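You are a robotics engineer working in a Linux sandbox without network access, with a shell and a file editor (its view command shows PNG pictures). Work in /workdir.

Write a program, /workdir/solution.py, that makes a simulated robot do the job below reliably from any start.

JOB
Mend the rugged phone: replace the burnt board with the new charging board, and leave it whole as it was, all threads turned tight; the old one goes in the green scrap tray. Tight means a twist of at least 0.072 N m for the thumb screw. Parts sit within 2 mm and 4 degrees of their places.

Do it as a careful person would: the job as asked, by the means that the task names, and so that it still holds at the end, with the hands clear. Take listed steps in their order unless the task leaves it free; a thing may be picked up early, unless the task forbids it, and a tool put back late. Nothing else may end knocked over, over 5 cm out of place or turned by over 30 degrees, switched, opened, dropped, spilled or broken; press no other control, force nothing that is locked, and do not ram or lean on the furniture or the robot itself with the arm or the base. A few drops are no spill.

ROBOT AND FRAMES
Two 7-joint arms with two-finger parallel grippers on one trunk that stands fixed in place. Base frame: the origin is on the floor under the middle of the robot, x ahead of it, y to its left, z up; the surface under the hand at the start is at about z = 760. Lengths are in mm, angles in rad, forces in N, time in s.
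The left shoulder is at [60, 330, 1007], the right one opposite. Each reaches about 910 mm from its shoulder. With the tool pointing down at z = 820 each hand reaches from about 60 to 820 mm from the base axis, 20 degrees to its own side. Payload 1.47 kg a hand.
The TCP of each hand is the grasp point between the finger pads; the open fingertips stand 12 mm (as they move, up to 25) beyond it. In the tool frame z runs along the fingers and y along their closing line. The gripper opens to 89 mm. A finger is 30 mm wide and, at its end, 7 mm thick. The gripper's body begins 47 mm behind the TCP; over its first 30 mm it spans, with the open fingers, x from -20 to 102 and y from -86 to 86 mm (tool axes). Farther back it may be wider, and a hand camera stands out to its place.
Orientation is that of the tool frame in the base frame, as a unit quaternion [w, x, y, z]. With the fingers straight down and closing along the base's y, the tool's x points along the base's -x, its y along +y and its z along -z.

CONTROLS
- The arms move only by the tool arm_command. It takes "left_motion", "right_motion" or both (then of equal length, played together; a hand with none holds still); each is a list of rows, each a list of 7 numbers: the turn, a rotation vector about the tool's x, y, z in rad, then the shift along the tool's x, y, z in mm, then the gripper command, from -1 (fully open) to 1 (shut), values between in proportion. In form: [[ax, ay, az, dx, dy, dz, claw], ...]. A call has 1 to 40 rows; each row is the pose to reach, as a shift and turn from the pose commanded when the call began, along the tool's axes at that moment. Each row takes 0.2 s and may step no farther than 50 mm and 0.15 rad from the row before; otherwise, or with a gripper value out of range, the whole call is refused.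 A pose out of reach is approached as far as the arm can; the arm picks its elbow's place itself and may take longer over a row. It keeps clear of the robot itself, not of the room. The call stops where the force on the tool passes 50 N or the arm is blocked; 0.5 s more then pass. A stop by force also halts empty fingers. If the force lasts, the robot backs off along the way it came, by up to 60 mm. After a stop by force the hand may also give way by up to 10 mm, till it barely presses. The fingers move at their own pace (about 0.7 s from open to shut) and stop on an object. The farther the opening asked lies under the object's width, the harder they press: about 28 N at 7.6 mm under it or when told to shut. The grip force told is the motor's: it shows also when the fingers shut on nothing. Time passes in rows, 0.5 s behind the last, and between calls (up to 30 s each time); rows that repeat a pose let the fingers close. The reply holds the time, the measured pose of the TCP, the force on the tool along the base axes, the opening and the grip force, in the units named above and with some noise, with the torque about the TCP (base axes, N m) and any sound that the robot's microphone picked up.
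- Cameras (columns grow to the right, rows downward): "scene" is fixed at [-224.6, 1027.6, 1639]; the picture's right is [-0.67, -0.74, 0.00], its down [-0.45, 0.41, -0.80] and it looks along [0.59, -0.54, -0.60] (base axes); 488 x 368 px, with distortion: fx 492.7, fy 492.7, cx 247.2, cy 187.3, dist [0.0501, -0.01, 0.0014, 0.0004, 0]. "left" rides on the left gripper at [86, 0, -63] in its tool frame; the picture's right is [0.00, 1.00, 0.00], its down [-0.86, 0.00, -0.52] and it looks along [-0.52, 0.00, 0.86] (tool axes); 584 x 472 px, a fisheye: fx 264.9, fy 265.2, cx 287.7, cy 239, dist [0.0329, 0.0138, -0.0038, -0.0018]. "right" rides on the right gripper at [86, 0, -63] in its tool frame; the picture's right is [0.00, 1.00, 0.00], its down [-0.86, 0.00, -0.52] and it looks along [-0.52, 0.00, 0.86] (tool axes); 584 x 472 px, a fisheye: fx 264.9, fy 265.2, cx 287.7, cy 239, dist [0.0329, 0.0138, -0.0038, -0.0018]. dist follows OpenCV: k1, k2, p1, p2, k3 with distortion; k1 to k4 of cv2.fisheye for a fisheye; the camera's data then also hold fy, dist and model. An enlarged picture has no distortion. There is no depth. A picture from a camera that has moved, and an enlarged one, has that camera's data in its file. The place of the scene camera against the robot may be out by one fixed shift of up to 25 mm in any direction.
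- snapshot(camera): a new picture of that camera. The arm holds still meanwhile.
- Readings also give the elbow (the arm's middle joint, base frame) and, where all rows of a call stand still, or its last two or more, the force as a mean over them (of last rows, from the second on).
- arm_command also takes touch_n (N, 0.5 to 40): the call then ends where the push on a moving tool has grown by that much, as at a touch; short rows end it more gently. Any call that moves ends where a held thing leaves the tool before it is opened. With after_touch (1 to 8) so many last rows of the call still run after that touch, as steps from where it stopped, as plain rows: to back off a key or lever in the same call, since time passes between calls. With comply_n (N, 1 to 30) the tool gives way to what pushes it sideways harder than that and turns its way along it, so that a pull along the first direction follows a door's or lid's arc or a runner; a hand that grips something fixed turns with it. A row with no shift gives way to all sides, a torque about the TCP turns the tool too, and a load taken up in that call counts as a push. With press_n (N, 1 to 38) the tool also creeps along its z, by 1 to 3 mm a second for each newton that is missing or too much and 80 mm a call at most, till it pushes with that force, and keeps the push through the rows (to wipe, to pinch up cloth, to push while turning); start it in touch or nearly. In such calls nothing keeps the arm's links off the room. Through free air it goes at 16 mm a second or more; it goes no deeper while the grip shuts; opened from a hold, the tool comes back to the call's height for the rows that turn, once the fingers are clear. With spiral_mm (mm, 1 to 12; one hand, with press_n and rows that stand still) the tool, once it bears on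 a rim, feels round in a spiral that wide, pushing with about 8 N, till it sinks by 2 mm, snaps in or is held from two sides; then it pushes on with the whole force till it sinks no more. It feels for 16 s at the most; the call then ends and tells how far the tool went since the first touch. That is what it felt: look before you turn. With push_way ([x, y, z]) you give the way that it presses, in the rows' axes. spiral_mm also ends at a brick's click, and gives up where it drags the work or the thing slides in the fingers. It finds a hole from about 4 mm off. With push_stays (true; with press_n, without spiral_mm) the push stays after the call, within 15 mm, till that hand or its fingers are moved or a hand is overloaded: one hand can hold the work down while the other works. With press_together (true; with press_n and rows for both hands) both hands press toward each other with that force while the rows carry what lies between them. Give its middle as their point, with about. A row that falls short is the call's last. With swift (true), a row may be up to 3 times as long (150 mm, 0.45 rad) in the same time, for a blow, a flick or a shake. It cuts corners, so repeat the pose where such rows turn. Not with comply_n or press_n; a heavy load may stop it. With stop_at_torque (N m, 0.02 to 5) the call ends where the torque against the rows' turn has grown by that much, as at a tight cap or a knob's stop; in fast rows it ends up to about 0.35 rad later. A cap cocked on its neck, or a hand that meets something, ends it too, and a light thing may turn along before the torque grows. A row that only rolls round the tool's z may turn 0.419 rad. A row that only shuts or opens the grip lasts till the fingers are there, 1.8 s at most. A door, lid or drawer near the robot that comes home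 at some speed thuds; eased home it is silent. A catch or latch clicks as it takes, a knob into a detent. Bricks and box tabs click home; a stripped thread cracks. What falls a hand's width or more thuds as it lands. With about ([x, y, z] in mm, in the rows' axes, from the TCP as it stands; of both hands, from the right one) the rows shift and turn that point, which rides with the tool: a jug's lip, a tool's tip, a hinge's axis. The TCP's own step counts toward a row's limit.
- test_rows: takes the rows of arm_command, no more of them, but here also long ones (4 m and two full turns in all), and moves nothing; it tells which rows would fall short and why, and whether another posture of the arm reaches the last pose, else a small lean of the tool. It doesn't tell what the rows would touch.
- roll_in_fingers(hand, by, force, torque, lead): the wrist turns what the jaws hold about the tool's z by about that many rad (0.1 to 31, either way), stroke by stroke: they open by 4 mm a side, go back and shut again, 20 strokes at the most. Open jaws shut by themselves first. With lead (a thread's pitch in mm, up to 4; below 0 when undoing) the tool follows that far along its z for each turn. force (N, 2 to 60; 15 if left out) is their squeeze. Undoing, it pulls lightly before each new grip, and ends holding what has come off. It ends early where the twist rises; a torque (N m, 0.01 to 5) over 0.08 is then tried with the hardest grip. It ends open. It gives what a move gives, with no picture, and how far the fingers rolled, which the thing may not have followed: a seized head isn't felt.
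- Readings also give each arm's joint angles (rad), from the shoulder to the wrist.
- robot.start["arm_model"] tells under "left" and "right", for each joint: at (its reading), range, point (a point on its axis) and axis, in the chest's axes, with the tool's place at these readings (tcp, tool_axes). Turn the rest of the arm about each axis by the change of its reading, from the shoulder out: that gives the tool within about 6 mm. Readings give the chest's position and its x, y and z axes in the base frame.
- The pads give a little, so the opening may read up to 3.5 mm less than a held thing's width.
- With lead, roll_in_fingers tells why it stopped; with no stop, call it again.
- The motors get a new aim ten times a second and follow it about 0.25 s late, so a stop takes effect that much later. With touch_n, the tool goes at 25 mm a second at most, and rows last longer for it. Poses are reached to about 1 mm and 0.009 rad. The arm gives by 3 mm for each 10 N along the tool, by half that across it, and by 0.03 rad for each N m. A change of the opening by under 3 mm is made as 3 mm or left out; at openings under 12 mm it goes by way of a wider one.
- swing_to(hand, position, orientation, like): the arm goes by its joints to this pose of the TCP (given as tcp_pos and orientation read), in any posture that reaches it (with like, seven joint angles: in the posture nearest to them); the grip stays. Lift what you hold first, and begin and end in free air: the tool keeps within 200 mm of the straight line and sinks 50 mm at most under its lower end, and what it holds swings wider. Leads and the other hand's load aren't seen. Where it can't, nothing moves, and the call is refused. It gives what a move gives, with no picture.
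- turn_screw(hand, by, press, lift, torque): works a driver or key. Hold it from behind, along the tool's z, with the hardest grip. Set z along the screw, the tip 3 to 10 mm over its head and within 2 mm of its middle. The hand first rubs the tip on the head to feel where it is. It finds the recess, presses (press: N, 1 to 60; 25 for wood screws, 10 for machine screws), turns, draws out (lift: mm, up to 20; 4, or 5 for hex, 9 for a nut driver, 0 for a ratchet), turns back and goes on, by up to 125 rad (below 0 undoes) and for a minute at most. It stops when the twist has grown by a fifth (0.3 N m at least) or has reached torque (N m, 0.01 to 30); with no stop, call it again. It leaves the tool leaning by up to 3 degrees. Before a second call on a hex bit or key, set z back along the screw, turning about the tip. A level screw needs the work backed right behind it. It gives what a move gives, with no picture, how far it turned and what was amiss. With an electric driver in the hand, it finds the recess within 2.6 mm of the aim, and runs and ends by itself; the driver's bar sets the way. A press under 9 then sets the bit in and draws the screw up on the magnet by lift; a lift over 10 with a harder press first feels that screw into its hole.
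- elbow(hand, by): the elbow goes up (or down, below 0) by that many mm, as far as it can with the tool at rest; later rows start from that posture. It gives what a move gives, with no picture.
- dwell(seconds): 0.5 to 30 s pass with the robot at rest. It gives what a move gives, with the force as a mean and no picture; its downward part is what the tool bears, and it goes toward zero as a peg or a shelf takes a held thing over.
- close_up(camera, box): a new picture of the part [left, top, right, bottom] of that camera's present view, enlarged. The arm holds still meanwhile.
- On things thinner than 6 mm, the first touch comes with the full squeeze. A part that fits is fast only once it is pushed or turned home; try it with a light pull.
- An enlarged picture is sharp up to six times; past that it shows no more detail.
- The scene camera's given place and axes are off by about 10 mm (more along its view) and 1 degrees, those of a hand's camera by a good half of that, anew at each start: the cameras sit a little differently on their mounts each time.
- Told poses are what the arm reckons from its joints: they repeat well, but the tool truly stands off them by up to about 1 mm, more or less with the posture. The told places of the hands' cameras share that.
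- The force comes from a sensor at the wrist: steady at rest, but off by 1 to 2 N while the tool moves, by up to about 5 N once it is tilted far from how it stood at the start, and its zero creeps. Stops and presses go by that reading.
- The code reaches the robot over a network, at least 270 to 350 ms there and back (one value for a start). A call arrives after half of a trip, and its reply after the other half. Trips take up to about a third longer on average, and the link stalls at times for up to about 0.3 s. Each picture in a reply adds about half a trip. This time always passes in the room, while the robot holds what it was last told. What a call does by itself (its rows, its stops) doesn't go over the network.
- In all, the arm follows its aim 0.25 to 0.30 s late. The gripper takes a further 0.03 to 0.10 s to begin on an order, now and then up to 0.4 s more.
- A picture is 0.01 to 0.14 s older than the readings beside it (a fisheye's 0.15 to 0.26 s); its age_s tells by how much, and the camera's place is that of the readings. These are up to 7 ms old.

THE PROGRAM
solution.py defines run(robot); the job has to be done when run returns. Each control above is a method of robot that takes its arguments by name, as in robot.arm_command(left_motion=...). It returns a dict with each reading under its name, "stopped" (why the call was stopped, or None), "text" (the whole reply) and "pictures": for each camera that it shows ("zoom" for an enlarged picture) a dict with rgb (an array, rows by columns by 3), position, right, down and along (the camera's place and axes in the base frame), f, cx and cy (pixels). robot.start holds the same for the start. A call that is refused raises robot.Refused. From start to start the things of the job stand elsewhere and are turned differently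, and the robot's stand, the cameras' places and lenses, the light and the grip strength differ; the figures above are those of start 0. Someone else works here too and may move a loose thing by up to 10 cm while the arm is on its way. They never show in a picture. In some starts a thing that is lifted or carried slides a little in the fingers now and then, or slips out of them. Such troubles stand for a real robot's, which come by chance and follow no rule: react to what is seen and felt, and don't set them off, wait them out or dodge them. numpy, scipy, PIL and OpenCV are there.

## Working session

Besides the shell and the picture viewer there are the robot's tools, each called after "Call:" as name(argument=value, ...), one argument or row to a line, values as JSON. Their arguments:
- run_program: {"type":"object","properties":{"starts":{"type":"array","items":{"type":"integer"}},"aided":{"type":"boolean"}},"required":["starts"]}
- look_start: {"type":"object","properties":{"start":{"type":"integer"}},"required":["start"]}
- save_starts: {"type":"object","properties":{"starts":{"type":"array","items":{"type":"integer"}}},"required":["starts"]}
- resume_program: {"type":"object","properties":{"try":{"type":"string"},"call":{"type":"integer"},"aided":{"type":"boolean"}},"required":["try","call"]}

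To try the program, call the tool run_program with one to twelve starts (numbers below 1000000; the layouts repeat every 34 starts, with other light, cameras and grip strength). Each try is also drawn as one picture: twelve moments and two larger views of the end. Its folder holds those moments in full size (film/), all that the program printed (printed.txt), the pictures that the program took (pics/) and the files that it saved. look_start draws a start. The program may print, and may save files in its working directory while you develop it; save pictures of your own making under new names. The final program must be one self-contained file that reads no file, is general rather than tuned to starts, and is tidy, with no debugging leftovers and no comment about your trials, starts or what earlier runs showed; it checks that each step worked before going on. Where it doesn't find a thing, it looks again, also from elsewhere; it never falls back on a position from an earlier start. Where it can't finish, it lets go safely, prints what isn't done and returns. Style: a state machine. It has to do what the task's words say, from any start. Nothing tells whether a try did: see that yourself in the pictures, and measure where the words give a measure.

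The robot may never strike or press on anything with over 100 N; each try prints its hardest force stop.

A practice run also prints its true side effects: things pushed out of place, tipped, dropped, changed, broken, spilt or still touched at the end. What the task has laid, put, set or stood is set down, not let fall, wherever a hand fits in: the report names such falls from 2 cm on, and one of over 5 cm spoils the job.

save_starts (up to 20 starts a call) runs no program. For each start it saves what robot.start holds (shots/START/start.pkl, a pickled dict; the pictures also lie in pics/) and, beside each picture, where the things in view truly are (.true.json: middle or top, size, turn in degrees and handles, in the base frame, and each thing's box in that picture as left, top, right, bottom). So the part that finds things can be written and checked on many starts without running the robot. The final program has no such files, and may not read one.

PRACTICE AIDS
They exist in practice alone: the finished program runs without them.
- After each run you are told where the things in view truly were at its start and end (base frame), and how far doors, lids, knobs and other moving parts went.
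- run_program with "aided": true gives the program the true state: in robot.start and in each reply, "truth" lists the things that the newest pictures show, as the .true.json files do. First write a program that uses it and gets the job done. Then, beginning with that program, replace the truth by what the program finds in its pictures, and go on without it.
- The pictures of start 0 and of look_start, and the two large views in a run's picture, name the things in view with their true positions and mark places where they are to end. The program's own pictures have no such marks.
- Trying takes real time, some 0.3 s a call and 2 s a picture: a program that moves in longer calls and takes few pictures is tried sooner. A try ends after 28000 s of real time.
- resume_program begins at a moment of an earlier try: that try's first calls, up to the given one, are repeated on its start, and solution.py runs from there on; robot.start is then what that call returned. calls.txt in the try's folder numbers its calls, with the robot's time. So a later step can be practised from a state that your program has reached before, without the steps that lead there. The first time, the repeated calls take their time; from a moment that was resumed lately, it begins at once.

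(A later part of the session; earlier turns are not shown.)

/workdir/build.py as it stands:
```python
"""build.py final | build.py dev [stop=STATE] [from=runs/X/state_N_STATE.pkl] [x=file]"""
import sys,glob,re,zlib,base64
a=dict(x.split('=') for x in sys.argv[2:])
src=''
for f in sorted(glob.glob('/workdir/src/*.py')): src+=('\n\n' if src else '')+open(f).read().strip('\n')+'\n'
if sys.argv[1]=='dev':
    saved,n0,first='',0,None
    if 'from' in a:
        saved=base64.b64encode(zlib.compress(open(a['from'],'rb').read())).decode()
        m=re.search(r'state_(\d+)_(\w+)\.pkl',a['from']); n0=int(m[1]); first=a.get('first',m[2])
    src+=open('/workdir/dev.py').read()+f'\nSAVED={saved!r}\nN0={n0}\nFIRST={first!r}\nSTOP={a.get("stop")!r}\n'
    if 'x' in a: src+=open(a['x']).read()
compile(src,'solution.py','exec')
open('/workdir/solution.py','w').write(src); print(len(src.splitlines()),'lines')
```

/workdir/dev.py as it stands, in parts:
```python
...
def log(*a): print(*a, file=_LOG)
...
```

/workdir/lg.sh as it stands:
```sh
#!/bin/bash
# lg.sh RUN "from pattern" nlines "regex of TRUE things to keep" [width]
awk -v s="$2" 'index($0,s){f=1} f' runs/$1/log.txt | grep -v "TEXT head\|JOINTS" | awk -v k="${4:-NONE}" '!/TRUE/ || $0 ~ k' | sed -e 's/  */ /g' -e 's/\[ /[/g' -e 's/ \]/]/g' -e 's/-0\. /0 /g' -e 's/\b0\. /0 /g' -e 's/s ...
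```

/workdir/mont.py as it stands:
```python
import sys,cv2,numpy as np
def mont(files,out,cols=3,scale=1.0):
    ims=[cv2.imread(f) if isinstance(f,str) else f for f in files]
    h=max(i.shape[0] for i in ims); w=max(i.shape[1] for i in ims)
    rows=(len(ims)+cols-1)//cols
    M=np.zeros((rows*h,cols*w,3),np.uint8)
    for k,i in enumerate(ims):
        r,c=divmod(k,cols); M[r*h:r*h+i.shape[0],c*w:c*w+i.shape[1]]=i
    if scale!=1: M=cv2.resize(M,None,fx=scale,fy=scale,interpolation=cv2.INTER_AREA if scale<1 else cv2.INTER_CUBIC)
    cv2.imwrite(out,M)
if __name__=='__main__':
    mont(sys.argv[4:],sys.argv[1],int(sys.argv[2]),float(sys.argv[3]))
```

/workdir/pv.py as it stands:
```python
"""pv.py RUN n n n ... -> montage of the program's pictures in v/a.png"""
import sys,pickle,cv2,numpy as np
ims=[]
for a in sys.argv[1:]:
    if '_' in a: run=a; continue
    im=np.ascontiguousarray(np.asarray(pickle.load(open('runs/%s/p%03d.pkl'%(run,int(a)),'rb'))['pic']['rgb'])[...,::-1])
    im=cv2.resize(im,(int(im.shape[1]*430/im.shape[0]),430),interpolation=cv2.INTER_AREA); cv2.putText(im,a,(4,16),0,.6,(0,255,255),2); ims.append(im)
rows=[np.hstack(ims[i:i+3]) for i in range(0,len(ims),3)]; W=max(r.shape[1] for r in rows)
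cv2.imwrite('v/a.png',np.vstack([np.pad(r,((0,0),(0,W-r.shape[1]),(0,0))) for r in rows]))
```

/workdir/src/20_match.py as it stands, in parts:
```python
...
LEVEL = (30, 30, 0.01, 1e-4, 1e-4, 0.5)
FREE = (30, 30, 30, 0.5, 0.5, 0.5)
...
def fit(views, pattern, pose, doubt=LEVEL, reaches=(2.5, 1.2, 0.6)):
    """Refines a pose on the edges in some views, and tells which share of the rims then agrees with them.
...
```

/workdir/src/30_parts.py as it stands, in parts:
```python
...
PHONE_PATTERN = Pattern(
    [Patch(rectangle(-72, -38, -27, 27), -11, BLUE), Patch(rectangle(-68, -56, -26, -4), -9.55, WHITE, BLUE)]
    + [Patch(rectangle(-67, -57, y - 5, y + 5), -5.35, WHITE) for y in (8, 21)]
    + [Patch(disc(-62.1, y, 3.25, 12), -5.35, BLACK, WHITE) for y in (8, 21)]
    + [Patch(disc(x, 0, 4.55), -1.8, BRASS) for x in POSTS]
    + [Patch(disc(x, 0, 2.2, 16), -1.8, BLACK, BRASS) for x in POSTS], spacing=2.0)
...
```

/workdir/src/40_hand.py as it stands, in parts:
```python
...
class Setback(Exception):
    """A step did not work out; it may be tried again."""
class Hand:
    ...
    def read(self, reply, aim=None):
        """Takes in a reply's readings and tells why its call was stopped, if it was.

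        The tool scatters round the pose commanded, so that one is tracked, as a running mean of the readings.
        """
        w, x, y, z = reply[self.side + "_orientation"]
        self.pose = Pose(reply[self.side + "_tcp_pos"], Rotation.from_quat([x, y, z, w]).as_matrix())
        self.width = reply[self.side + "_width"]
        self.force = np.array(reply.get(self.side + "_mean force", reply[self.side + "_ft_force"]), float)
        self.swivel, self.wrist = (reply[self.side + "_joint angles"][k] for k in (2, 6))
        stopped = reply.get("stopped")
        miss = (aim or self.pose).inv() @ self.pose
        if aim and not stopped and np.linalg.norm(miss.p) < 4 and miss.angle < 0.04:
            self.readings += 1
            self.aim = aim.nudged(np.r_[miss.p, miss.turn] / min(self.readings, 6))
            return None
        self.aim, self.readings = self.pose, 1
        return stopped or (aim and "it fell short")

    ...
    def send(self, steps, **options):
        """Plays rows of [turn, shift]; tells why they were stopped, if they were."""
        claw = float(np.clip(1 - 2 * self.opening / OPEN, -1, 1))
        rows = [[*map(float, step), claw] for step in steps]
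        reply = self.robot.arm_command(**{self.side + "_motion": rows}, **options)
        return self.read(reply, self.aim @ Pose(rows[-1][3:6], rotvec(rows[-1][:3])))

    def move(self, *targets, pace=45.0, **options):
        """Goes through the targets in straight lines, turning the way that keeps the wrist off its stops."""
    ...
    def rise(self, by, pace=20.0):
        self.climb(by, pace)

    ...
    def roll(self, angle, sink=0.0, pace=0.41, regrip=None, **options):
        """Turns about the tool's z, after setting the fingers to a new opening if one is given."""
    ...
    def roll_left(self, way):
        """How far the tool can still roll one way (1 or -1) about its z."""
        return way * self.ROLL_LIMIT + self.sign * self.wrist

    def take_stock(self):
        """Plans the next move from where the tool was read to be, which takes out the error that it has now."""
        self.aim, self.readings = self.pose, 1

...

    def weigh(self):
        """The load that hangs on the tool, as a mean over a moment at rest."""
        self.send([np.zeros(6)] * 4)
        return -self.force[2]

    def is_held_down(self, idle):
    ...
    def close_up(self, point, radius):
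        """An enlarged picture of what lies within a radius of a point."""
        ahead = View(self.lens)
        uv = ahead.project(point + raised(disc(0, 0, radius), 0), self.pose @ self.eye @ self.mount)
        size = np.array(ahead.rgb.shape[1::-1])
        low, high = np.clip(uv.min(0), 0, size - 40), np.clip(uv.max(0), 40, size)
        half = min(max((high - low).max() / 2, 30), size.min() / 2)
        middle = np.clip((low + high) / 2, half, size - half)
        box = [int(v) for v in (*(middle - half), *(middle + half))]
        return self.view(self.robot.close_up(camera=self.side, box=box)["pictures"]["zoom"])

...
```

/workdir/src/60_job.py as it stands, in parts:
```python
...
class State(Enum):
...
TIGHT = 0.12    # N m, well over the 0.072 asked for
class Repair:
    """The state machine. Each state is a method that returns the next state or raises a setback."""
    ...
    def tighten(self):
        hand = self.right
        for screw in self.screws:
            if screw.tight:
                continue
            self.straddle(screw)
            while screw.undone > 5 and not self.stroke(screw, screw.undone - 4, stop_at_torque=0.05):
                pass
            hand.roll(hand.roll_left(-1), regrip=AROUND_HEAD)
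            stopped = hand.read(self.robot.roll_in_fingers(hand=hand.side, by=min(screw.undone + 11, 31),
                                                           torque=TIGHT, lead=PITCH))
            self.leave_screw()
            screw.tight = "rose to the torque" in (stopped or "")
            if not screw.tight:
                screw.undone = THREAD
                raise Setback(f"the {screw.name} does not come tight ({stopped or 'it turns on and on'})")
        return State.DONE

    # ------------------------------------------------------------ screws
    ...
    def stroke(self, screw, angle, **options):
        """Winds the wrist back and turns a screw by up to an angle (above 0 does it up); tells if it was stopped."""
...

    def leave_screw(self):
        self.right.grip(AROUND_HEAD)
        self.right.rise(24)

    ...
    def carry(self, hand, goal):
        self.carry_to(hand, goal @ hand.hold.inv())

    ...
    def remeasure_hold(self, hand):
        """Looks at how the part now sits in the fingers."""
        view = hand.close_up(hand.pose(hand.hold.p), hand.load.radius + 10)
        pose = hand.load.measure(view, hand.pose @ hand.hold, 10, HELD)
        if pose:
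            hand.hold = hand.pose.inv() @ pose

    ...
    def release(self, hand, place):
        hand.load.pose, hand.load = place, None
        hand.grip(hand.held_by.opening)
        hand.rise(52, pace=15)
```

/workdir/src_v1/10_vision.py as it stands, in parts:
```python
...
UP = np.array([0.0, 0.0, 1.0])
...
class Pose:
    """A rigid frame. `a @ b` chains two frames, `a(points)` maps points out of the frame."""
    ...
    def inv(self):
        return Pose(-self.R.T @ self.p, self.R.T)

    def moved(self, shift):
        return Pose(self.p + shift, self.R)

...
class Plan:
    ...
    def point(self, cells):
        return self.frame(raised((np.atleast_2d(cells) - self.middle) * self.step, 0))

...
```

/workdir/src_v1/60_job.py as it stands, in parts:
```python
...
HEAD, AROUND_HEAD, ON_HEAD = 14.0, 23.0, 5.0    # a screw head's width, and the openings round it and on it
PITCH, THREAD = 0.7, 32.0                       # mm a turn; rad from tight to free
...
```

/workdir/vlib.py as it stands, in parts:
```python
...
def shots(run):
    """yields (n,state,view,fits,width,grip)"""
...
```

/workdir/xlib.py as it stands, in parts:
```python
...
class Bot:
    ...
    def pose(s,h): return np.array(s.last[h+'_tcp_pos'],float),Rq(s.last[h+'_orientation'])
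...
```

```bash
cd /workdir && python3 pv.py 023_start49 163 164 166 179 180 182; cat vlib.py
```

```text
import numpy as np, cv2, pickle, glob, sys, time
from scipy.spatial.transform import Rotation
from scipy.optimize import least_squares
from scipy import ndimage
from mont import mont
for f in sorted(glob.glob('/workdir/src/[0-8]*.py')): exec(compile(open(f).read(),f,'exec'))
def load(f): return pickle.load(open(f,'rb'))['pic']
def grid(plan,every=10):
    im=np.ascontiguousarray(np.clip(plan.rgb,0,255).astype(np.uint8)[...,::-1]); ov=im.copy()
    hx,hy=plan.middle*plan.step
    for x in range(-int(hx//every)*every,int(hx)+1,every):
        c=int(round(x/plan.step+plan.middle[0])); cv2.line(ov,(c,0),(c,im.shape[0]),(255,255,0),1); cv2.putText(im,str(x),(c+2,12),0,.4,(0,255,255),1)
    for y in range(-int(hy//every)*every,int(hy)+1,every):
        c=int(round(y/plan.step+plan.middle[1])); cv2.line(ov,(0,c),(im.shape[1],c),(255,255,0),1); cv2.putText(im,str(y),(2,c-2),0,.4,(0,255,255),1)
    return cv2.addWeighted(im,.7,ov,.3,0)
np.set_printoptions(precision=2,suppress=True,linewidth=160)
def Rq(q): return Rotation.from_quat([q[1],q[2],q[3],q[0]]).as_matrix()
NOM=Pose((86,0,-63),np.column_stack([[0,1,0],[-.8549,0,-.5188],[-.5188,0,.8549]]))
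def lv(f,h=None,mount=None,w=88.8):
    v=View(load(f),mount,None,w); v.tool=v.told@NOM.inv(); return v
def ps(p): return '%s yaw %.2f tilt %.2f'%(p.p,np.degrees(p.yaw),np.degrees(p.tilt))
def six(m): return '%s %s'%(m.p,np.degrees(Rotation.from_matrix(m.R).as_rotvec()))
def overlay(v,pat,pose):
    im=np.ascontiguousarray(np.clip(v.rgb,0,255).astype(np.uint8)[...,::-1])
    e=Edges(v,pat,pose,0.6); ok=np.zeros(len(pat.points),bool); ok[np.where(e.used)[0]]=np.abs(e.misses(pose))<np.maximum(.3,.8/e.scale)
    for p,vis,o in zip(v.project(pose(pat.points)),e.visible,ok):
        cv2.circle(im,(int(p[0]),int(p[1])),1,(0,255,0) if o else (0,0,255) if vis else (255,128,0),-1)
    return im
import re
def mounts(run):
    d=pickle.load(open(sorted(glob.glob(f'runs/{run}/state_*.pkl'))[-1],'rb'))
    return {h:(Pose(*d[h]['mount'][1:]),Pose(*d[h]['eye'][1:])) for h in('left','right')}
def shots(run):
    """yields (n,state,view,fits,width,grip)"""
    M=mounts(run); L=open(f'runs/{run}/log.txt').read().split('\n'); state=''; w={}; out=[]
    for l in L:
        if l.startswith('STATE'): state=l.split()[1]
        m=re.match(r'\s+#(\d+) t(\d+) (\w) .* w([\d.]+)/(\d+)',l)
        if m: w[m[3]]=(float(m[4]),int(m[5]))
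        m=re.match(r'\s+#(\d+) (close_up|snapshot)',l)
        if m: out.append([int(m[1]),state,dict(w),[]])
        m=re.match(r'\s+fit \[(.*?)\] yaw (\S+) tilt (\S+) (\S+)',l)
        if m and out: out[-1][3].append((Pose.level(*map(float,m[1].split()),np.radians(float(m[2]))),float(m[3]),float(m[4])))
    for n,state,w,fits in out:
        def mk(n=n,w=w):
            d=pickle.load(open(f'runs/{run}/p{n:03d}.pkl','rb')); h=d['hand']
            v=View(d['pic'],M[h][0],None,w.get(h[0],(88,0))[0]); v.tool=v.told@M[h][1].inv(); v.hand=h; return v
        yield n,state,mk,fits,w.get('r',(88,0))
```

View /workdir/v/a.png

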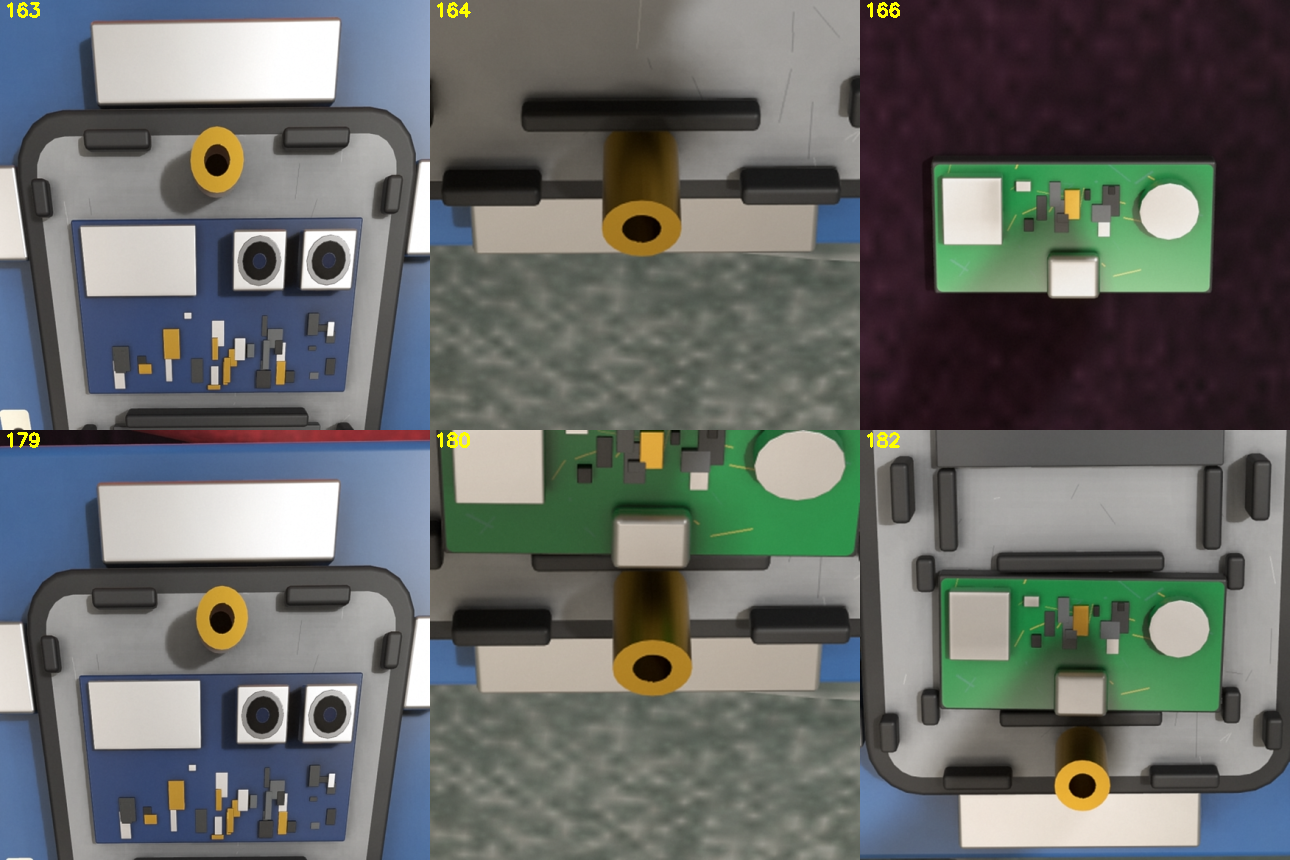

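```bash
cd /workdir && cat > t30.py <<'E'
from vlib import *
for run in sys.argv[1:]:
    S=list(shots(run)); print(run)
    for i,(n,state,mk,fits,w) in enumerate(S):
        if i and S[i-1][0]==n-1 and not S[i-1][3] and len(fits)==1 and abs(fits[0][0].p[2]-795)<.1:
            a,b=S[i-1][2](),mk()
            pa,ga=fit([a],PHONE_PATTERN,fits[0][0],LEVEL); pf,gf=fit([a],PHONE_PATTERN,fits[0][0],FREE)
            pb,gb=fit([b],PHONE_PATTERN,fits[0][0],(30,30,.01,1e-4,1e-4,1e-4))
            print(n,state[:9],'both',fits[0][0].p[:2],fits[0][2],'| A',pa.p[:2],'%.2f'%ga,'free',pf.p,'%.2f'%np.degrees(pf.tilt),'| B',pb.p[:2],'| dcam',(a.told.inv()@b.told).p, a.picture.get('age_s'))
E
python3 t30.py 023_start49 023_start65 023_start36 023_start45
```

```text
023_start49
164 BOARD_IN both [ 717.29 -123.48] 1.0 | A [ 717.23 -123.52] 1.00 free [ 717.01 -123.51  795.12] 0.69 | B [ 717.3  -123.31] | dcam [ 0.02 -0.12 -0.19] 0.19
180 BOARD_IN both [ 717.75 -124.83] 0.71 | A [ 717.58 -124.84] 0.92 free [ 717.32 -124.79  794.28] 0.76 | B [ 717.7  -123.64] | dcam [-0.    0.21 -0.34] 0.213
216 BOARD_IN both [ 717.66 -124.31] 0.9 | A [ 717.65 -124.34] 1.00 free [ 717.46 -124.34  795.43] 0.70 | B [ 717.69 -123.82] | dcam [-0.19 -0.05 -0.15] 0.194
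253 SPEAKER_I both [ 717.93 -124.76] 0.86 | A [ 717.9  -124.78] 1.00 free [ 717.7  -124.79  795.84] 0.80 | B [ 717.95 -123.92] | dcam [0.24 0.69 0.07] 0.218
302 BATTERY_I both [ 717.76 -123.9 ] 1.0 | A [ 717.67 -123.94] 1.00 free [ 717.45 -123.92  795.13] 0.67 | B [ 717.77 -123.65] | dcam [-0.09 -0.14  0.03] 0.209
321 BATTERY_I both [ 717.68 -124.01] 0.97 | A [ 717.62 -124.05] 1.00 free [ 717.38 -124.04  795.08] 0.73 | B [ 717.69 -123.67] | dcam [0.07 0.26 0.16] 0.206
023_start65
163 BOARD_IN both [676.36 -91.39] 0.83 | A [676.36 -91.4 ] 1.00 free [676.19 -91.33 794.79] 0.75 | B [676.4  -89.88] | dcam [-0.   -0.1   0.17] 0.213
179 BOARD_IN both [676.53 -90.74] 0.84 | A [676.39 -90.72] 1.00 free [676.24 -90.66 794.85] 0.67 | B [676.74 -89.77] | dcam [-0.11 -0.07 -0.04] 0.217
200 SPEAKER_I both [676.35 -90.96] 0.89 | A [676.23 -90.95] 1.00 free [676.06 -90.9  794.93] 0.67 | B [676.57 -90.33] | dcam [ 0.1  -0.01 -0.01] 0.198
218 BATTERY_I both [676.53 -91.01] 0.89 | A [676.44 -91.01] 1.00 free [676.27 -90.94 795.14] 0.78 | B [676.72 -90.44] | dcam [ 0.   -0.05  0.09] 0.191
236 BATTERY_I both [676.78 -90.74] 0.96 | A [676.6  -90.73] 1.00 free [676.43 -90.67 795.01] 0.69 | B [676.89 -90.42] | dcam [ 0.1  -0.06  0.08] 0.22
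023_start36
161 BOARD_IN both [622.79   1.2 ] 0.89 | A [622.63   1.25] 1.00 free [622.51   1.35 794.75] 0.81 | B [623.1   1.7] | dcam [-0.03 -0.13  0.04] 0.238
177 BOARD_IN both [623.08   1.47] 1.0 | A [622.85   1.52] 1.00 free [622.7    1.62 795.08] 0.76 | B [623.2    1.66] | dcam [0.13 0.05 0.03] 0.234
195 SPEAKER_I both [623.02   1.11] 0.91 | A [622.87   1.14] 1.00 free [622.74   1.24 794.95] 0.75 | B [623.24   1.47] | dcam [-0.13 -0.1   0.06] 0.222
213 BATTERY_I both [622.97   1.23] 0.89 | A [622.81   1.27] 1.00 free [622.7    1.37 794.65] 0.75 | B [623.28   1.71] | dcam [ 0.06 -0.16  0.02] 0.236
023_start45
160 BOARD_IN both [701.49 -92.84] 1.0 | A [701.34 -92.9 ] 1.00 free [701.24 -92.92 795.26] 0.60 | B [701.58 -92.94] | dcam [ 0.06 -0.12  0.05] 0.2
178 BOARD_IN both [701.52 -92.73] 0.99 | A [701.42 -92.84] 1.00 free [701.31 -92.85 795.39] 0.65 | B [701.39 -92.48] | dcam [0.08 0.05 0.03] 0.202
197 SPEAKER_I both [701.87 -93.3 ] 0.9 | A [701.71 -93.44] 1.00 free [701.62 -93.46 795.3 ] 0.58 | B [701.66 -92.89] | dcam [0.08 0.   0.12] 0.201
241 BATTERY_I both [701.63 -93.47] 1.0 | A [701.52 -93.59] 1.00 free [701.42 -93.61 795.4 ] 0.57 | B [701.53 -93.27] | dcam [-0.02 -0.12 -0.07] 0.203
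```

```bash
cd /workdir && ./lg.sh 023_start65 "STATE SCREWS_IN" 200 "screw" 170 | grep -v "^ fit" | cut -c1-140 | head -150
```

```text
STATE SCREWS_IN after call 253
 #254 t515 r 1r[0 0 -0.01 -0.31 -0.07 -0.09 0.32] -> [676.8, -90.8, 874.7] F[0.8, -0.1, -0.3] w30.1/0 
 #255 close_up [129, 49, 437, 356]
 #256 t518 r 6r[0 0 -0.14 -186.61 46.73 29.49 0.48] -> [696.7, -282.7, 845.7] F[0.6, 0.5, -0.5] w22.7/0 
 #257 close_up [254, 216, 315, 277]
 discs 0.83 [697.51 -281.85 776.]
 #258 t520 r 1r[0 0 0 0.52 0.26 16.03 0.48] -> [697.1, -282, 830] F[0.2, 0, -0.6] w22.7/0 
 #259 t522 r 4r[0 0 0 0.03 0.07 31.08 0.48] T6 -> [696.9, -282, 798.5] F[0.7, -0.2, -0.3] w22.7/0 
 #260 t523 r 4r[0 0 0 0 0 5. 0.48] T4 -> [697.4, -281.8, 793.6] F[0.4, -0.5, -0.4] w22.7/0 
 #261 t525 r 1r[0 0 0 0 0 0 0.95] -> [697.4, -281.8, 793.9] F[0.54, -0.53, -0.25] w14.4/28 
 #262 t526 r 5r[0 0 0 0 0 -12. 0.95] -> [697.6, -281.9, 805.6] F[0.4, 0, -0.6] w14.4/28 
 TRUE thumb screw [698, -283, 780] 92 0
 #263 t530 r 11r[0 0 0.14 267.23 -10.52 -45.39 0.95] -> [686.9, -14.3, 850.9] F[0.7, 0.2, -0.3] w14.4/28 
 TRUE thumb screw [687, -15, 825] 84 0
 #264 close_up [236, 265, 328, 358]
 TRUE thumb screw [687, -16, 825] 84 0
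 discs 0.70 [686.99 -14.68 832.77]
 #265 t533 r 9r[0 0 0 0.26 0.22 19.76 0.95] T5 -> [687.2, -14.4, 831.5] F[0.6, -0.1, -0.7] w14.4/28 
 TRUE thumb screw [687, -15, 805] 84 0
 #266 t535 r 4r[0 0 0 0 0 0 0.95] -> [687.1, -14.4, 831.3] F[0.65, -0.19, -0.45] w14.4/27 
 #267 t538 r 9r[0 0 0 0.13 0.35 9.06 0.95] T4 -> [687.8, -14.3, 826.2] F[0.3, -0.3, -0.2] w14.4/28 TOUCH9
 TRUE thumb screw [688, -15, 800] 84 0
 #268 t539 r 3r[0 0 0 0 0 -2.5 0.95] -> [687.4, -14.2, 827.4] F[0.4, -0.8, -2.4] w14.4/28 
 TRUE thumb screw [688, -15, 801] 84 0
 #269 t541 r 4r[0 0 0 0 0 0 0.95] -> [687.7, -14.3, 828] F[0.26, -0.71, -2.28] w14.4/28 
 TRUE thumb screw [688, -15, 802] 84 1
 #270 t542 r 3r[0 0 0 0 0 2.5 0.95] T3 -> [687.7, -13.9, 826.4] F[0.3, 0.1, -0.9] w14.4/28 
 TRUE thumb screw [688, -15, 800] 84 0
 #271 t543 r 1r[0 0 0 0 0 0 0.48] -> [687.7, -14, 826.5] F[0.46, -0.1, -0.45] w22.7/0 
 #272 t545 r 4r[0 0 0 -0.14 0.07 -52. 0.48] -> [688.1, -14, 877.6] F[0.6, -0.4, -0.7] w22.7/0 
 #273 t547 r 2r[0 0 0 -77.59 -0.21 3.07 0.32] -> [677.2, -90, 874.6] F[0.1, -0.4, -0.2] w30.1/0 
 #274 close_up [130, 50, 437, 358]
 #275 t550 r 7r[0 0 -0.14 -256.71 31.71 29.34 0.48] -> [672.5, -349.4, 844.5] F[0.4, -0.5, -0.5] w22.7/0 
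 #276 close_up [253, 218, 315, 279]
 discs 0.81 [672.76 -348.65 776.]
 #277 t553 r 1r[0 0 0 0.75 -0.08 15.83 0.48] -> [672.5, -349.1, 829] F[0.4, 0, -0.7] w22.7/0 
 #278 t555 r 4r[0 0 0 0.07 0.04 30.92 0.48] T6 -> [672, -349, 797.8] F[0.5, 0.3, -0.4] w22.7/0 
 #279 t556 r 4r[0 0 0 0 0 5. 0.48] T4 -> [672.3, -349, 793.4] F[0.6, -0.3, -0.6] w22.7/0 
 #280 t558 r 1r[0 0 0 0 0 0 0.95] -> [672.3, -349, 793.6] F[0.65, -0.21, -0.67] w14.4/28 
 TRUE thumb screw [672, -350, 768] 49 1
 #281 t560 r 5r[0 0 0 0.01 0 -12. 0.95] -> [672.1, -349, 805.6] F[0.2, 0.1, -0.4] w14.4/28 
 TRUE thumb screw [672, -350, 780] 49 1
 #282 t562 r 9r[0 0 0.15 181.45 -6.99 -45.02 0.95] -> [665.5, -167.7, 851.2] F[0.4, -0.5, -0.2] w14.4/27 
 TRUE thumb screw [665, -169, 826] 40 1
 #283 close_up [235, 264, 329, 358]
 discs 0.67 [665.51 -168.22 833.74]
 #284 t566 r 9r[0 0 0 0.92 0.16 19.86 0.95] T5 -> [666, -166.7, 830.9] F[0.4, -0.2, -0.4] w14.4/28 
 TRUE thumb screw [666, -168, 805] 40 1
 #285 t567 r 4r[0 0 0 0 0 0 0.95] -> [666, -166.7, 830.9] F[0.48, -0.09, -0.47] w14.4/28 
 #286 t570 r 9r[0 0 0 0.16 0 8.96 0.95] T4 -> [665.7, -166.4, 825.8] F[0.6, 0.3, 0] w14.4/28 TOUCH9
 TRUE thumb screw [666, -168, 800] 40 0
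 #287 t572 r 3r[0 0 0 0.01 0.01 -2.5 0.95] -> [665.4, -166.2, 826.8] F[0.7, 0.4, -2.3] w14.4/28 
 TRUE thumb screw [666, -167, 801] 40 0
 #288 t573 r 4r[0 0 0 0 0 0 0.95] -> [665.7, -166.2, 827.1] F[0.41, 0.71, -2.4] w14.4/27 
 TRUE thumb screw [666, -167, 802] 40 0
 #289 t576 r 3r[0 0 0 -0.01 -0.01 2.5 0.95] T3 -> [665.9, -166.8, 826] F[-0.1, 0.1, -0.3] w14.4/28 
 TRUE thumb screw [666, -168, 800] 40 0
 #290 t577 r 1r[0 0 0 0 0 0 0.48] -> [665.9, -166.8, 826] F[0.32, -0.15, -0.35] w22.7/0 
 #291 t578 r 4r[0 0 0 0.18 0.27 -52. 0.48] -> [665.5, -166, 877.4] F[0, -0.2, -0.5] w22.7/0 
STATE TIGHTEN after call 291
 #292 t580 r 2r[0.01 0 0 76.35 0.02 2.66 0.32] -> [677.5, -91.9, 875.8] F[0.2, -0.4, 0.3] w30.1/0 
 #293 close_up [129, 47, 436, 354]
 #294 t582 r 2r[0 0 0 76.47 -0.32 27.26 0.48] -> [687.9, -16.2, 849.6] F[1.3, -0.8, 0.1] w22.7/0 
 #295 t584 r 6r[0 0 0 0.13 -0.07 22.29 0.48] T4 -> [687.2, -14.6, 825.2] F[0.5, -0.3, -0.6] w22.7/0 
 #296 t586 r 6r[0 0 -1.84 0 0 0 0.48] -> [687.4, -15, 825.2] F[0.2, -0.5, -0.7] w22.7/0 
 #297 t591 r 15r[0 0 5.36 0 0 0.6 0.89] {'stop_at_torque': 0.05} -> [687.1, -14.7, 824.7] F[0.4, 0.1, -0.6] w14.1/20 
 TRUE thumb screw [688, -15, 800] 138 0
 TRUE thumb screw [666, -167, 800] 40 0
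 #298 t595 r 14r[0 0 -5.16 0 0 0 0.48] -> [687.3, -14.9, 824.7] F[0.5, -0.6, -0.6] w23/0 
 #299 t599 r 14r[0 0 5.16 0 0 0.57 0.89] {'stop_at_torque': 0.05} -> [687.8, -14.9, 824.6] F[0.4, 0, -0.3] w14.4/24 
 TRUE thumb screw [688, -15, 799] -158 0
 #300 t603 r 14r[0 0 -5.16 0 0 0 0.48] -> [687.2, -14.5, 824.8] F[0.2, 0.7, -0.6] w23/0 
 #301 t604 r 1r[0 0 0 -0.22 -0.36 -0.2 0.48] -> [687.3, -14.8, 824.7] F[-0.2, 0.4, -0.8] w23/0 
 #302 t609 r 14r[0 0 5.16 0 0 0.58 0.89] {'stop_at_torque': 0.05} -> [687.2, -15.3, 824.1] F[-0.3, 0.1, -0.2] w14.4/23 
 TRUE thumb screw [688, -15, 799] -93 0
 TRUE thumb screw [665, -167, 800] 40 0
 #303 t613 r 14r[0 0 -5.16 0 0 0 0.48] -> [687.6, -15.9, 823.8] F[0.5, 0.2, -0.1] w22.7/0 
 #304 t616 r 14r[0 0 5.16 0 0 0.58 0.89] {'stop_at_torque': 0.05} -> [687.1, -14.6, 823.5] F[-0.3, 0.5, -0.3] w14.4/25 stopped in row 6 : th
 TRUE thumb screw [687, -15, 798] -170 0
 TRUE thumb screw [665, -168, 800] 40 0
 #305 t618 r 5r[0 0 -1.57 0 0 0 0.48] -> [687.2, -14.8, 823.2] F[0.2, -0.2, -0.8] w22.7/0 
 #306 t665 r roll_in_fingers {'hand': 'right', 'by': np.float64(23.977221782648208), 'torque': 0.12, 'lead': 0.7} -> [687.6, -14.4, 822.3] F
 TEXT fingers rolled: 12.601 | strokes: 6 | stopped: the twist at the wrist rose to the torque asked for
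 TRUE thumb screw [687, -15, 797] 169 0
 TRUE thumb screw [666, -167, 800] 41 0
 #307 t666 r 1r[0 0 0 0 0 0 0.48] -> [687.6, -14.4, 822.3] F[0.31, -0.07, -0.64] w22.1/0 
 #308 t667 r 2r[0 0 0 -0.18 -0.06 -24. 0.48] -> [687.4, -14.5, 846.8] F[0.6, -0.3, -0.3] w22.1/0 
 #309 t670 r 7r[-0.01 0.01 -0.78 -55.42 54.83 -28.2 0.32] -> [676.4, -91.8, 874.3] F[0.6, -0.1, -0.5] w30.1/0 
 #310 close_up [129, 48, 438, 356]
 #311 t672 r 2r[0 0 0 -76.57 -0.06 26.94 0.48] -> [665.8, -168.5, 847.6] F[0.4, -0.5, -0.5] w22.7/0 
 #312 t674 r 6r[0 0 0 0.22 -0.04 21.95 0.48] T4 -> [665.8, -167.5, 825.6] F[0.8, -0.2, -0.3] w22.7/0 
 #313 t676 r 6r[0 0 -1.66 0 0 0 0.48] -> [665.8, -167.6, 825.8] F[0.8, -0.2, -0.4] w22.7/0 
 #314 t681 r 14r[0 0 5.31 0 0 0.59 0.89] {'stop_at_torque': 0.05} -> [665.8, -167.3, 825.3] F[0.2, 0, -0.2] w14.4/20 
 TRUE thumb screw [688, -15, 797] 169 0
 TRUE thumb screw [666, -168, 800] 96 0
 #315 t685 r 14r[0 0 -5.01 0 0 0 0.48] -> [665.9, -167.2, 825.7] F[0.4, -0.2, -0.2] w23/0 
 #316 t688 r 14r[0 0 5.03 0 0 0.56 0.89] {'stop_at_torque': 0.05} -> [665.6, -167.5, 824.7] F[0.4, -0.3, -0.5] w14.4/24 stopped in row 10 : 
 TRUE thumb screw [666, -168, 799] -53 0
 #317 t691 r 8r[0 0 -2.81 0 0 0 0.48] -> [665.1, -166.3, 824.8] F[0.5, -0.2, -0.2] w22.7/0 
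 TRUE thumb screw [666, -168, 799] -54 0
 #318 t753 r roll_in_fingers {'hand': 'right', 'by': 31, 'torque': 0.12, 'lead': 0.7} -> [665.4, -167.2, 822.7] F[0.32, 0.24, 0.08] w22.1/0 
 TEXT fingers rolled: 21.118 | strokes: 7
 TRUE thumb screw [665, -168, 797] 176 0
 #319 t754 r 1r[0 0 0 0 0 0 0.48] -> [665.4, -167.3, 822.7] F[0.28, 0.18, 0.07] w22.1/0 
 #320 t755 r 2r[0 0 0 -0.21 0.02 -24. 0.48] -> [666.2, -167.5, 847.3] F[0.1, 0.1, -0.4] w22.1/0 
SETBACK Setback the lower thumb screw does not come tight (it turns on and on)
STATE TIGHTEN after call 320
 #321 t760 r 21r[-0.02 0 -2.76 -41.58 36.2 -21.94 0.32] -> [674, -113.2, 868.7] F[0.2, 0.1, -0.4] w30.1/0 
 #322 t763 r 8r[0 0 -1.1 9.92 -19.61 -5.73 0.32] -> [677.5, -91.9, 874.8] F[0, -0.2, -0.5] w30.1/0 
 #323 close_up [128, 48, 436, 356]
 #324 t766 r 2r[0 0 0.01 -77.22 -1.35 26.98 0.48] -> [664.8, -167.3, 847.7] F[0.5, -0.2, -0.1] w22.7/0 
 #325 t769 r 6r[0 0 0 -0.06 0 21.98 0.48] T4 -> [665.2, -167.8, 825.8] F[0.3, 0.1, -0.2] w22.7/0 
 #326 t771 r 6r[0 0 -1.68 0 0 0 0.48] -> [664.8, -167.8, 826.2] F[-0.1, -0.1, -0.6] w22.7/0 
 #327 t772 r 14r[0 0 5.3 0 0 0.59 0.89] {'stop_at_torque': 0.05} -> [665.3, -167.5, 826.2] F[1.5, 0, -0.1] w14.4/25 stopped in row 4 : the t
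 TRUE thumb screw [687, -15, 797] 169 0
 TRUE thumb screw [665, -168, 797] 151 0
 #328 t774 r 3r[0 0 -0.65 0 0 0 0.48] -> [664.9, -166.8, 826.2] F[0.1, -0.3, -0.3] w22.7/0 
 #329 t786 r roll_in_fingers {'hand': 'right', 'by': 31, 'torque': 0.12, 'lead': 0.7} -> [665.1, -166.8, 826.2] F[0.32, -0.29, -0.37] w22.1/
 TEXT fingers rolled: 0.192 | strokes: 2 | stopped: the twist at the wrist rose to the torque asked for
 TRUE thumb screw [665, -167, 797] 125 0
 #330 t787 r 1r[0 0 0 0 0 0 0.48] -> [665.1, -166.8, 826.2] F[0.34, -0.27, -0.35] w22.1/0 
 #331 t789 r 2r[0 0 0 0.05 -0.01 -24. 0.48] -> [664.7, -166.7, 850.1] F[0.1, 0.2, 0.1] w22.1/0 
 #332 t790 r 1r[0 0 0 0.04 -0.01 -19.9 0.48] -> [665, -167.4, 868.8] F[0.1, 0.2, -0.8] w22.1/0 
 #333 t794 r 17r[0 0 1.21 240.44 -340.25 -169.51 -1.] -> [319.6, -400.6, 1039.6] F[0.4, -0.3, -0.5] w89/0 
```

```bash
cd /workdir && grep "roll_in_fingers" runs/023_start65/log.txt | head -1 | cut -c150-500; ./lg.sh 023_start45 "STATE BATTERY_IN" 96 "battery" 130 | cut -c1-120 | grep -v "^ fit.*tilt [0-9.]*[1-9] "
```

```text
0.06, -0.64] Mz -0.01 w22.1/0 j7 -0.14 the twist at the wrist rose to the torque asked for {'fingers rolled': 12.601, 'strokes': 6}
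STATE BATTERY_IN after call 199
 #200 t450 r 12r[0 0 0.67 -268.13 -367.17 25.89 -0.44] -> [617, -575.1, 837.3] F[-0.2, 0.2, 0.4] w64/0 
 #201 close_up [208, 162, 370, 324]
 fit [615.98 -578.83 769.] yaw -90.21 tilt 0.00 1.00
 #202 t452 r 1r[0 0 0 -0.8 -1.08 16.1 -0.44] -> [616.7, -575.6, 821.5] F[-0.2, 0.2, 0.4] w64/0 
 #203 t454 r 4r[0 0 0 -0.03 -0.12 31.14 -0.44] T6 -> [616.1, -576, 789.9] F[-0.2, 0.2, 0.6] w64/0 
 #204 t456 r 4r[0 0 0 0 0 5. -0.44] T4 -> [616.2, -575.9, 784.1] F[-0.2, 0.2, 0.3] w64/0 
 #205 t457 r 1r[0 0 0 0 0 0 0.05] -> [616.4, -576, 784.6] F[-0.21, 0.3, 0.33] w53.9/28 
 TRUE thick battery [617, -577, 764] -90 0
 #206 t459 r 5r[0 0 0 0 0 -12. 0.05] -> [616.2, -575.7, 797] F[-0.1, 0.5, -0.6] w53.9/28 
 TRUE thick battery [616, -577, 777] -90 0
 #207 t464 r 19r[0 0 -0.68 482.04 83.92 -30.92 0.05] -> [702, -95.5, 827.8] F[-0.2, 0.4, -0.6] w53.9/28 
 TRUE thick battery [703, -97, 808] -51 0
 #208 close_up [175, 183, 403, 410]
 #209 t468 r 5r[0 0 0 -0.93 0.23 8.33 0.05] T5 -> [702.4, -94.5, 819.3] F[-0.5, 0.1, -0.4] w53.9/28 
 TRUE thick battery [703, -96, 799] -51 0
 #210 t470 r 14r[0 0 0 -1.02 0.43 15.2 0.05] T4 -> [704, -95, 817.4] F[-0.2, 0.3, 1.2] w53.9/28 TOUCH7
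 TRUE thick battery [705, -96, 797] -51 0
 #211 close_up [174, 180, 403, 409]
 #212 t473 r 5r[0 0 0 0.48 -0.56 -1.91 0.05] T5 -> [703, -95.7, 818.9] F[-0.3, 0.4, -0.4] w53.9/29 
 TRUE thick battery [704, -97, 799] -52 0
 #213 t475 r 13r[0 0 -0.01 0.43 0.61 14.79 0.05] T4 -> [703.7, -94, 817.4] F[-0.3, 0.1, 0.9] w53.9/28 TOUCH6
 TRUE thick battery [705, -95, 797] -51 0
 #214 t477 r 5r[-0.01 0 0 -1.19 -0.97 -1.9 0.05] T5 -> [702.5, -95.8, 819.3] F[-0.3, 0.1, -0.3] w53.9/28 
 TRUE thick battery [704, -97, 799] -51 1
 #215 t479 r 14r[0 -0.01 0 -0.62 1.05 15.19 0.05] T4 -> [704.5, -95.8, 817] F[-0.2, 0.3, 0.8] w53.9/28 TOUCH6
 TRUE thick battery [706, -97, 797] -51 0
 #216 t481 r 5r[0 0.01 0 2.11 -0.46 -2.32 0.05] T5 -> [703.1, -94.4, 819.1] F[-0.4, 0.2, -0.7] w53.9/28 
 TRUE thick battery [704, -96, 799] -51 0
 #217 t483 r 13r[0 0 0 0.13 -0.23 14.99 0.05] T4 -> [703, -94.2, 817.3] F[-0.3, 0.2, 0.6] w53.9/28 TOUCH6
 TRUE thick battery [704, -96, 797] -51 0
 #218 t485 r 5r[0 0 0 -0.76 0.42 -2.01 0.05] T5 -> [702.8, -95.2, 818.6] F[-0.5, 0.3, -0.4] w53.9/28 
 TRUE thick battery [704, -96, 798] -51 0
 #219 t487 r 14r[0 -0.01 0 -0.21 1.18 14.49 0.05] T4 -> [704.3, -94.1, 817.1] F[-0.4, 0.3, 0.7] w53.9/28 TOUCH8
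 TRUE thick battery [706, -95, 797] -51 0
 #220 t489 r 5r[0 0.01 0 -0.05 -2.07 -2.21 0.05] T5 -> [702.2, -95.3, 819.3] F[-0.4, 0.1, -0.1] w53.9/28 
 TRUE thick battery [703, -96, 799] -51 0
 #221 t491 r 14r[0 0 0 -0.42 0.3 15.19 0.05] T4 -> [703.3, -95.7, 817.3] F[-0.3, 0.7, 0.6] w53.9/28 TOUCH7
 TRUE thick battery [704, -97, 797] -52 0
 #222 close_up [175, 181, 403, 409]
 #223 t494 r 5r[0 0 0 0.58 0.39 -2.02 0.05] T5 -> [702.8, -95.5, 818.9] F[-0.5, 0.1, 0] w53.9/28 
 TRUE thick battery [704, -96, 799] -52 0
 #224 t497 r 13r[0 0 0 0.05 0.67 14.78 0.05] T4 -> [703.3, -94.3, 811.7] F[-1.3, 0, 1] w53.9/27 TOUCH10
 TRUE thick battery [704, -95, 792] -51 0
 #225 t499 r 7r[0 0 0 -1.17 0.23 -7.62 0.05] T5 -> [704, -94.7, 819.2] F[-0.3, 0.6, -0.3] w53.9/28 
 TRUE thick battery [705, -96, 799] -52 0
 #226 t501 r 13r[0 0 0 -0.49 -0.05 15.08 0.05] T4 -> [705.1, -95.5, 817.4] F[0, 0.6, 1.1] w53.9/28 TOUCH6
 TRUE thick battery [706, -97, 797] -52 0
 #227 t503 r 5r[0 0 0 2.23 -1.84 -1.93 0.05] T5 -> [701.4, -94.7, 818.9] F[-0.4, 0.2, -0.4] w53.9/28 
 TRUE thick battery [703, -96, 799] -51 0
 #228 t505 r 13r[0 -0.01 0.01 -0.76 0.53 14.78 0.05] T4 -> [702.8, -95, 817.2] F[-0.3, 0.3, 0.8] w53.9/28 TOUCH6
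 TRUE thick battery [704, -96, 797] -52 1
 #229 t507 r 5r[0 0.01 0 -1. -0.33 -2.11 0.05] T5 -> [702.7, -95.8, 818.8] F[-0.2, 0.3, -0.6] w53.9/28 
 TRUE thick battery [704, -97, 799] -52 1
 #230 t509 r 13r[0 -0.01 0 -0.54 0.3 14.68 0.05] T4 -> [703.8, -96.6, 817.4] F[-0.2, 0.5, 1.1] w53.9/28 TOUCH6
 TRUE thick battery [705, -98, 797] -52 0
 #231 t511 r 5r[0 0 0 2.3 1.27 -1.92 0.05] T5 -> [702.9, -94.2, 818.7] F[-0.3, 0.2, -0.6] w53.9/28 
 TRUE thick battery [704, -95, 798] -52 0
 #232 t514 r 13r[-0.01 0 0 -0.12 0.57 14.58 0.05] T4 -> [703.5, -94.1, 811.9] F[-1.7, -0.2, 0.8] w53.9/29 TOUCH10
 TRUE thick battery [705, -95, 792] -51 0
 #233 t516 r 7r[0 0 0.01 -1.96 -0.73 -7.41 0.05] T5 -> [704.1, -95.7, 819.7] F[-0.6, 0.1, -0.3] w53.9/28 
 TRUE thick battery [705, -97, 799] -52 0
 #234 t518 r 14r[0 0 0 -0.27 -0.27 15.58 0.05] T4 -> [704.3, -95.6, 817.7] F[-0.3, 0.3, 0.9] w53.9/28 TOUCH6
 TRUE thick battery [705, -97, 797] -51 0
 #235 t520 r 5r[0 0 0 2.53 -0.45 -1.61 0.05] T5 -> [702.2, -94.1, 818.8] F[-0.3, 0, -0.5] w53.9/28 
 TRUE thick battery [703, -95, 799] -52 0
 #236 t524 r 13r[0 0 0 0.01 0.25 14.68 0.05] T4 -> [702.8, -94.4, 808.6] F[-0.7, 0.5, 1.3] w53.9/28 TOUCH13
 TRUE thick battery [704, -95, 788] -52 0
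 #237 t525 r 1r[0 0 0 0 0 0 -0.44] -> [702.3, -94.4, 808.4] F[-0.37, 0.37, 0.67] w64.5/0 
 TRUE thick battery [704, -95, 788] -51 0
 #238 t528 r 4r[0 0 0 0.16 -0.02 -52. -0.44] -> [703.2, -94.9, 860.5] F[-0.3, 0.2, 0.6] w64.5/0 
 #239 t530 r 1r[0 0 0 -18.44 0.18 -2.55 -0.44] -> [713.8, -107.9, 862] F[0, 0, 0.3] w64.5/0 
 #240 close_up [226, 44, 352, 170]
 #241 close_up [258, 280, 318, 340]
 fit [701.63 -93.47 794.99] yaw -51.51 tilt 0.00 1.00
 #242 t532 r 1r[0 0 0 18.61 -0.04 2.58 -0.44] -> [702.4, -94.8, 860.5] F[-0.1, -0.1, 0.7] w64.5/0 
 #243 close_up [208, 162, 371, 325]
 fit [704.07 -96.78 792.5] yaw -51.45 tilt 0.00 0.99
STATE SHELL_ON after call 243
 #244 t535 r 9r[0 0 0.68 -223.55 -283.48 6.24 0.32] -> [620.7, -445, 854.8] F[-0.1, 0.4, 0.5] w30.4/0 
 #245 close_up [142, 58, 437, 353]
 fit [621.23 -438.79 773.95] yaw -90.10 tilt 0.40 0.85
 fit [621.22 -446.78 774.] yaw -89.96 tilt 0.00 1.00
 #246 t537 r 1r[0 0 0 -0.94 0.19 16.13 0.32] -> [620.3, -445.9, 838.8] F[-0.2, 0.4, 0.8] w30.4/0 
```

```bash
cd /workdir && python3 - <<'E'
import re
p='src/40_hand.py'; s=open(p).read()
s=s.replace('''        stopped = reply.get("stopped")
        miss =''','''        self.at_rest = False
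        stopped = reply.get("stopped")
        miss =''')
s=s.replace('''    def weigh(self):
        """The load that hangs on the tool, as a mean over a moment at rest."""
        self.send([np.zeros(6)] * 4)
        return -self.force[2]
''','''    def settle(self, rows=2):
        """Waits till the arm has stopped creeping."""
        self.send([np.zeros(6)] * rows)
        self.at_rest = True

    def weigh(self):
        """The load that hangs on the tool, as a mean over a moment at rest."""
        self.settle(4)
        return -self.force[2]

    def feel_round(self, width, force):
        """Presses down and feels round in a spiral till what it holds drops into a recess."""
        self.send([np.zeros(6)] * 2, press_n=force, spiral_mm=width, push_way=(-self.aim.R[2]).tolist())
        self.take_stock()
''')
s=s.replace('''        """An enlarged picture of what lies within a radius of a point."""
''','''        """An enlarged picture of what lies within a radius of a point."""
        if not self.at_rest:
            self.settle()
''')
open(p,'w').write(s)
p='src/60_job.py'; s=open(p).read()
s=s.replace('''            while screw.undone > 5 and not self.stroke(screw, screw.undone - 4, stop_at_torque=0.05):
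                pass
            hand.roll(hand.roll_left(-1), regrip=AROUND_HEAD)
            stopped = hand.read(self.robot.roll_in_fingers(hand=hand.side, by=min(screw.undone + 11, 31),
                                                           torque=TIGHT, lead=PITCH))
            self.leave_screw()
            screw.tight = "rose to the torque" in (stopped or "")
            if not screw.tight:
                screw.undone = THREAD
                raise Setback(f"the {screw.name} does not come tight ({stopped or 'it turns on and on'})")
        return State.DONE
''','''            while screw.undone > 5 and not self.stroke(screw, screw.undone - 4, stop_at_torque=0.07):
                pass
            hand.roll(hand.roll_left(-1), regrip=AROUND_HEAD)
            screw.tight = any(self.holds_torque(screw) for _ in range(4))
            self.leave_screw()
            if not screw.tight:
                screw.undone = THREAD
                raise Setback(f"the {screw.name} does not come tight")
        return State.DONE
''')
s=s.replace('''    def leave_screw(self):''','''    def holds_torque(self, screw):
        """Does up the screw in the fingers; tells whether it stood the torque while hardly turning."""
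        hand = self.right
        reply = self.robot.roll_in_fingers(hand=hand.side, by=max(screw.undone, 0) / 2 + 6, torque=TIGHT, lead=PITCH)
        stopped, rolled = hand.read(reply) or "", abs(reply["fingers rolled"])
        screw.undone -= rolled
        return "rose to the torque" in stopped and rolled < 1

    def leave_screw(self):''')
open(p,'w').write(s)
E
cat > xf.py <<'E'
# forced offsets + spiral
import random
def _insert(self, part):
    hand, seat = self.right, self.phone.pose @ part.seat
    if part in self.screws: return _ins0(self, part)
    self.carry(hand, seat)
    self.remeasure_hold(hand)
    a = random.Random(int(abs(seat.p[0]*100))).uniform(0, 6.28)
    target = seat @ Pose((1.3*np.cos(a), 1.3*np.sin(a), 0)) @ hand.hold.inv()
    log('XOFF', part.name, np.degrees(a), 'nominal', (seat @ hand.hold.inv()).p)
    rim = target.moved(part.entry * UP)
    hand.move(rim.moved(5.5 * UP), rim.moved(2.2 * UP), pace=2.5, touch_n=5)
    hand.move(rim.moved(UP), target.moved(-4 * UP), pace=1.2, touch_n=4)
    high = hand.pose.p[2] - target.p[2]
    log('XHIGH0', high)
    for k in range(2):
        if high < max(1.2, 0.3 * part.entry): break
        hand.feel_round(3, 4)
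        high = hand.pose.p[2] - target.p[2]
        log('XHIGH', high)
    if high < max(1.2, 0.3 * part.entry): return self.release(hand, seat)
    hand.rise(12, pace=4)
    log('XFAIL')
    return _ins0(self, part)
_ins0 = Repair.insert
Repair.insert = _insert
E
python3 build.py dev x=xf.py
```

```text
1589 lines
```

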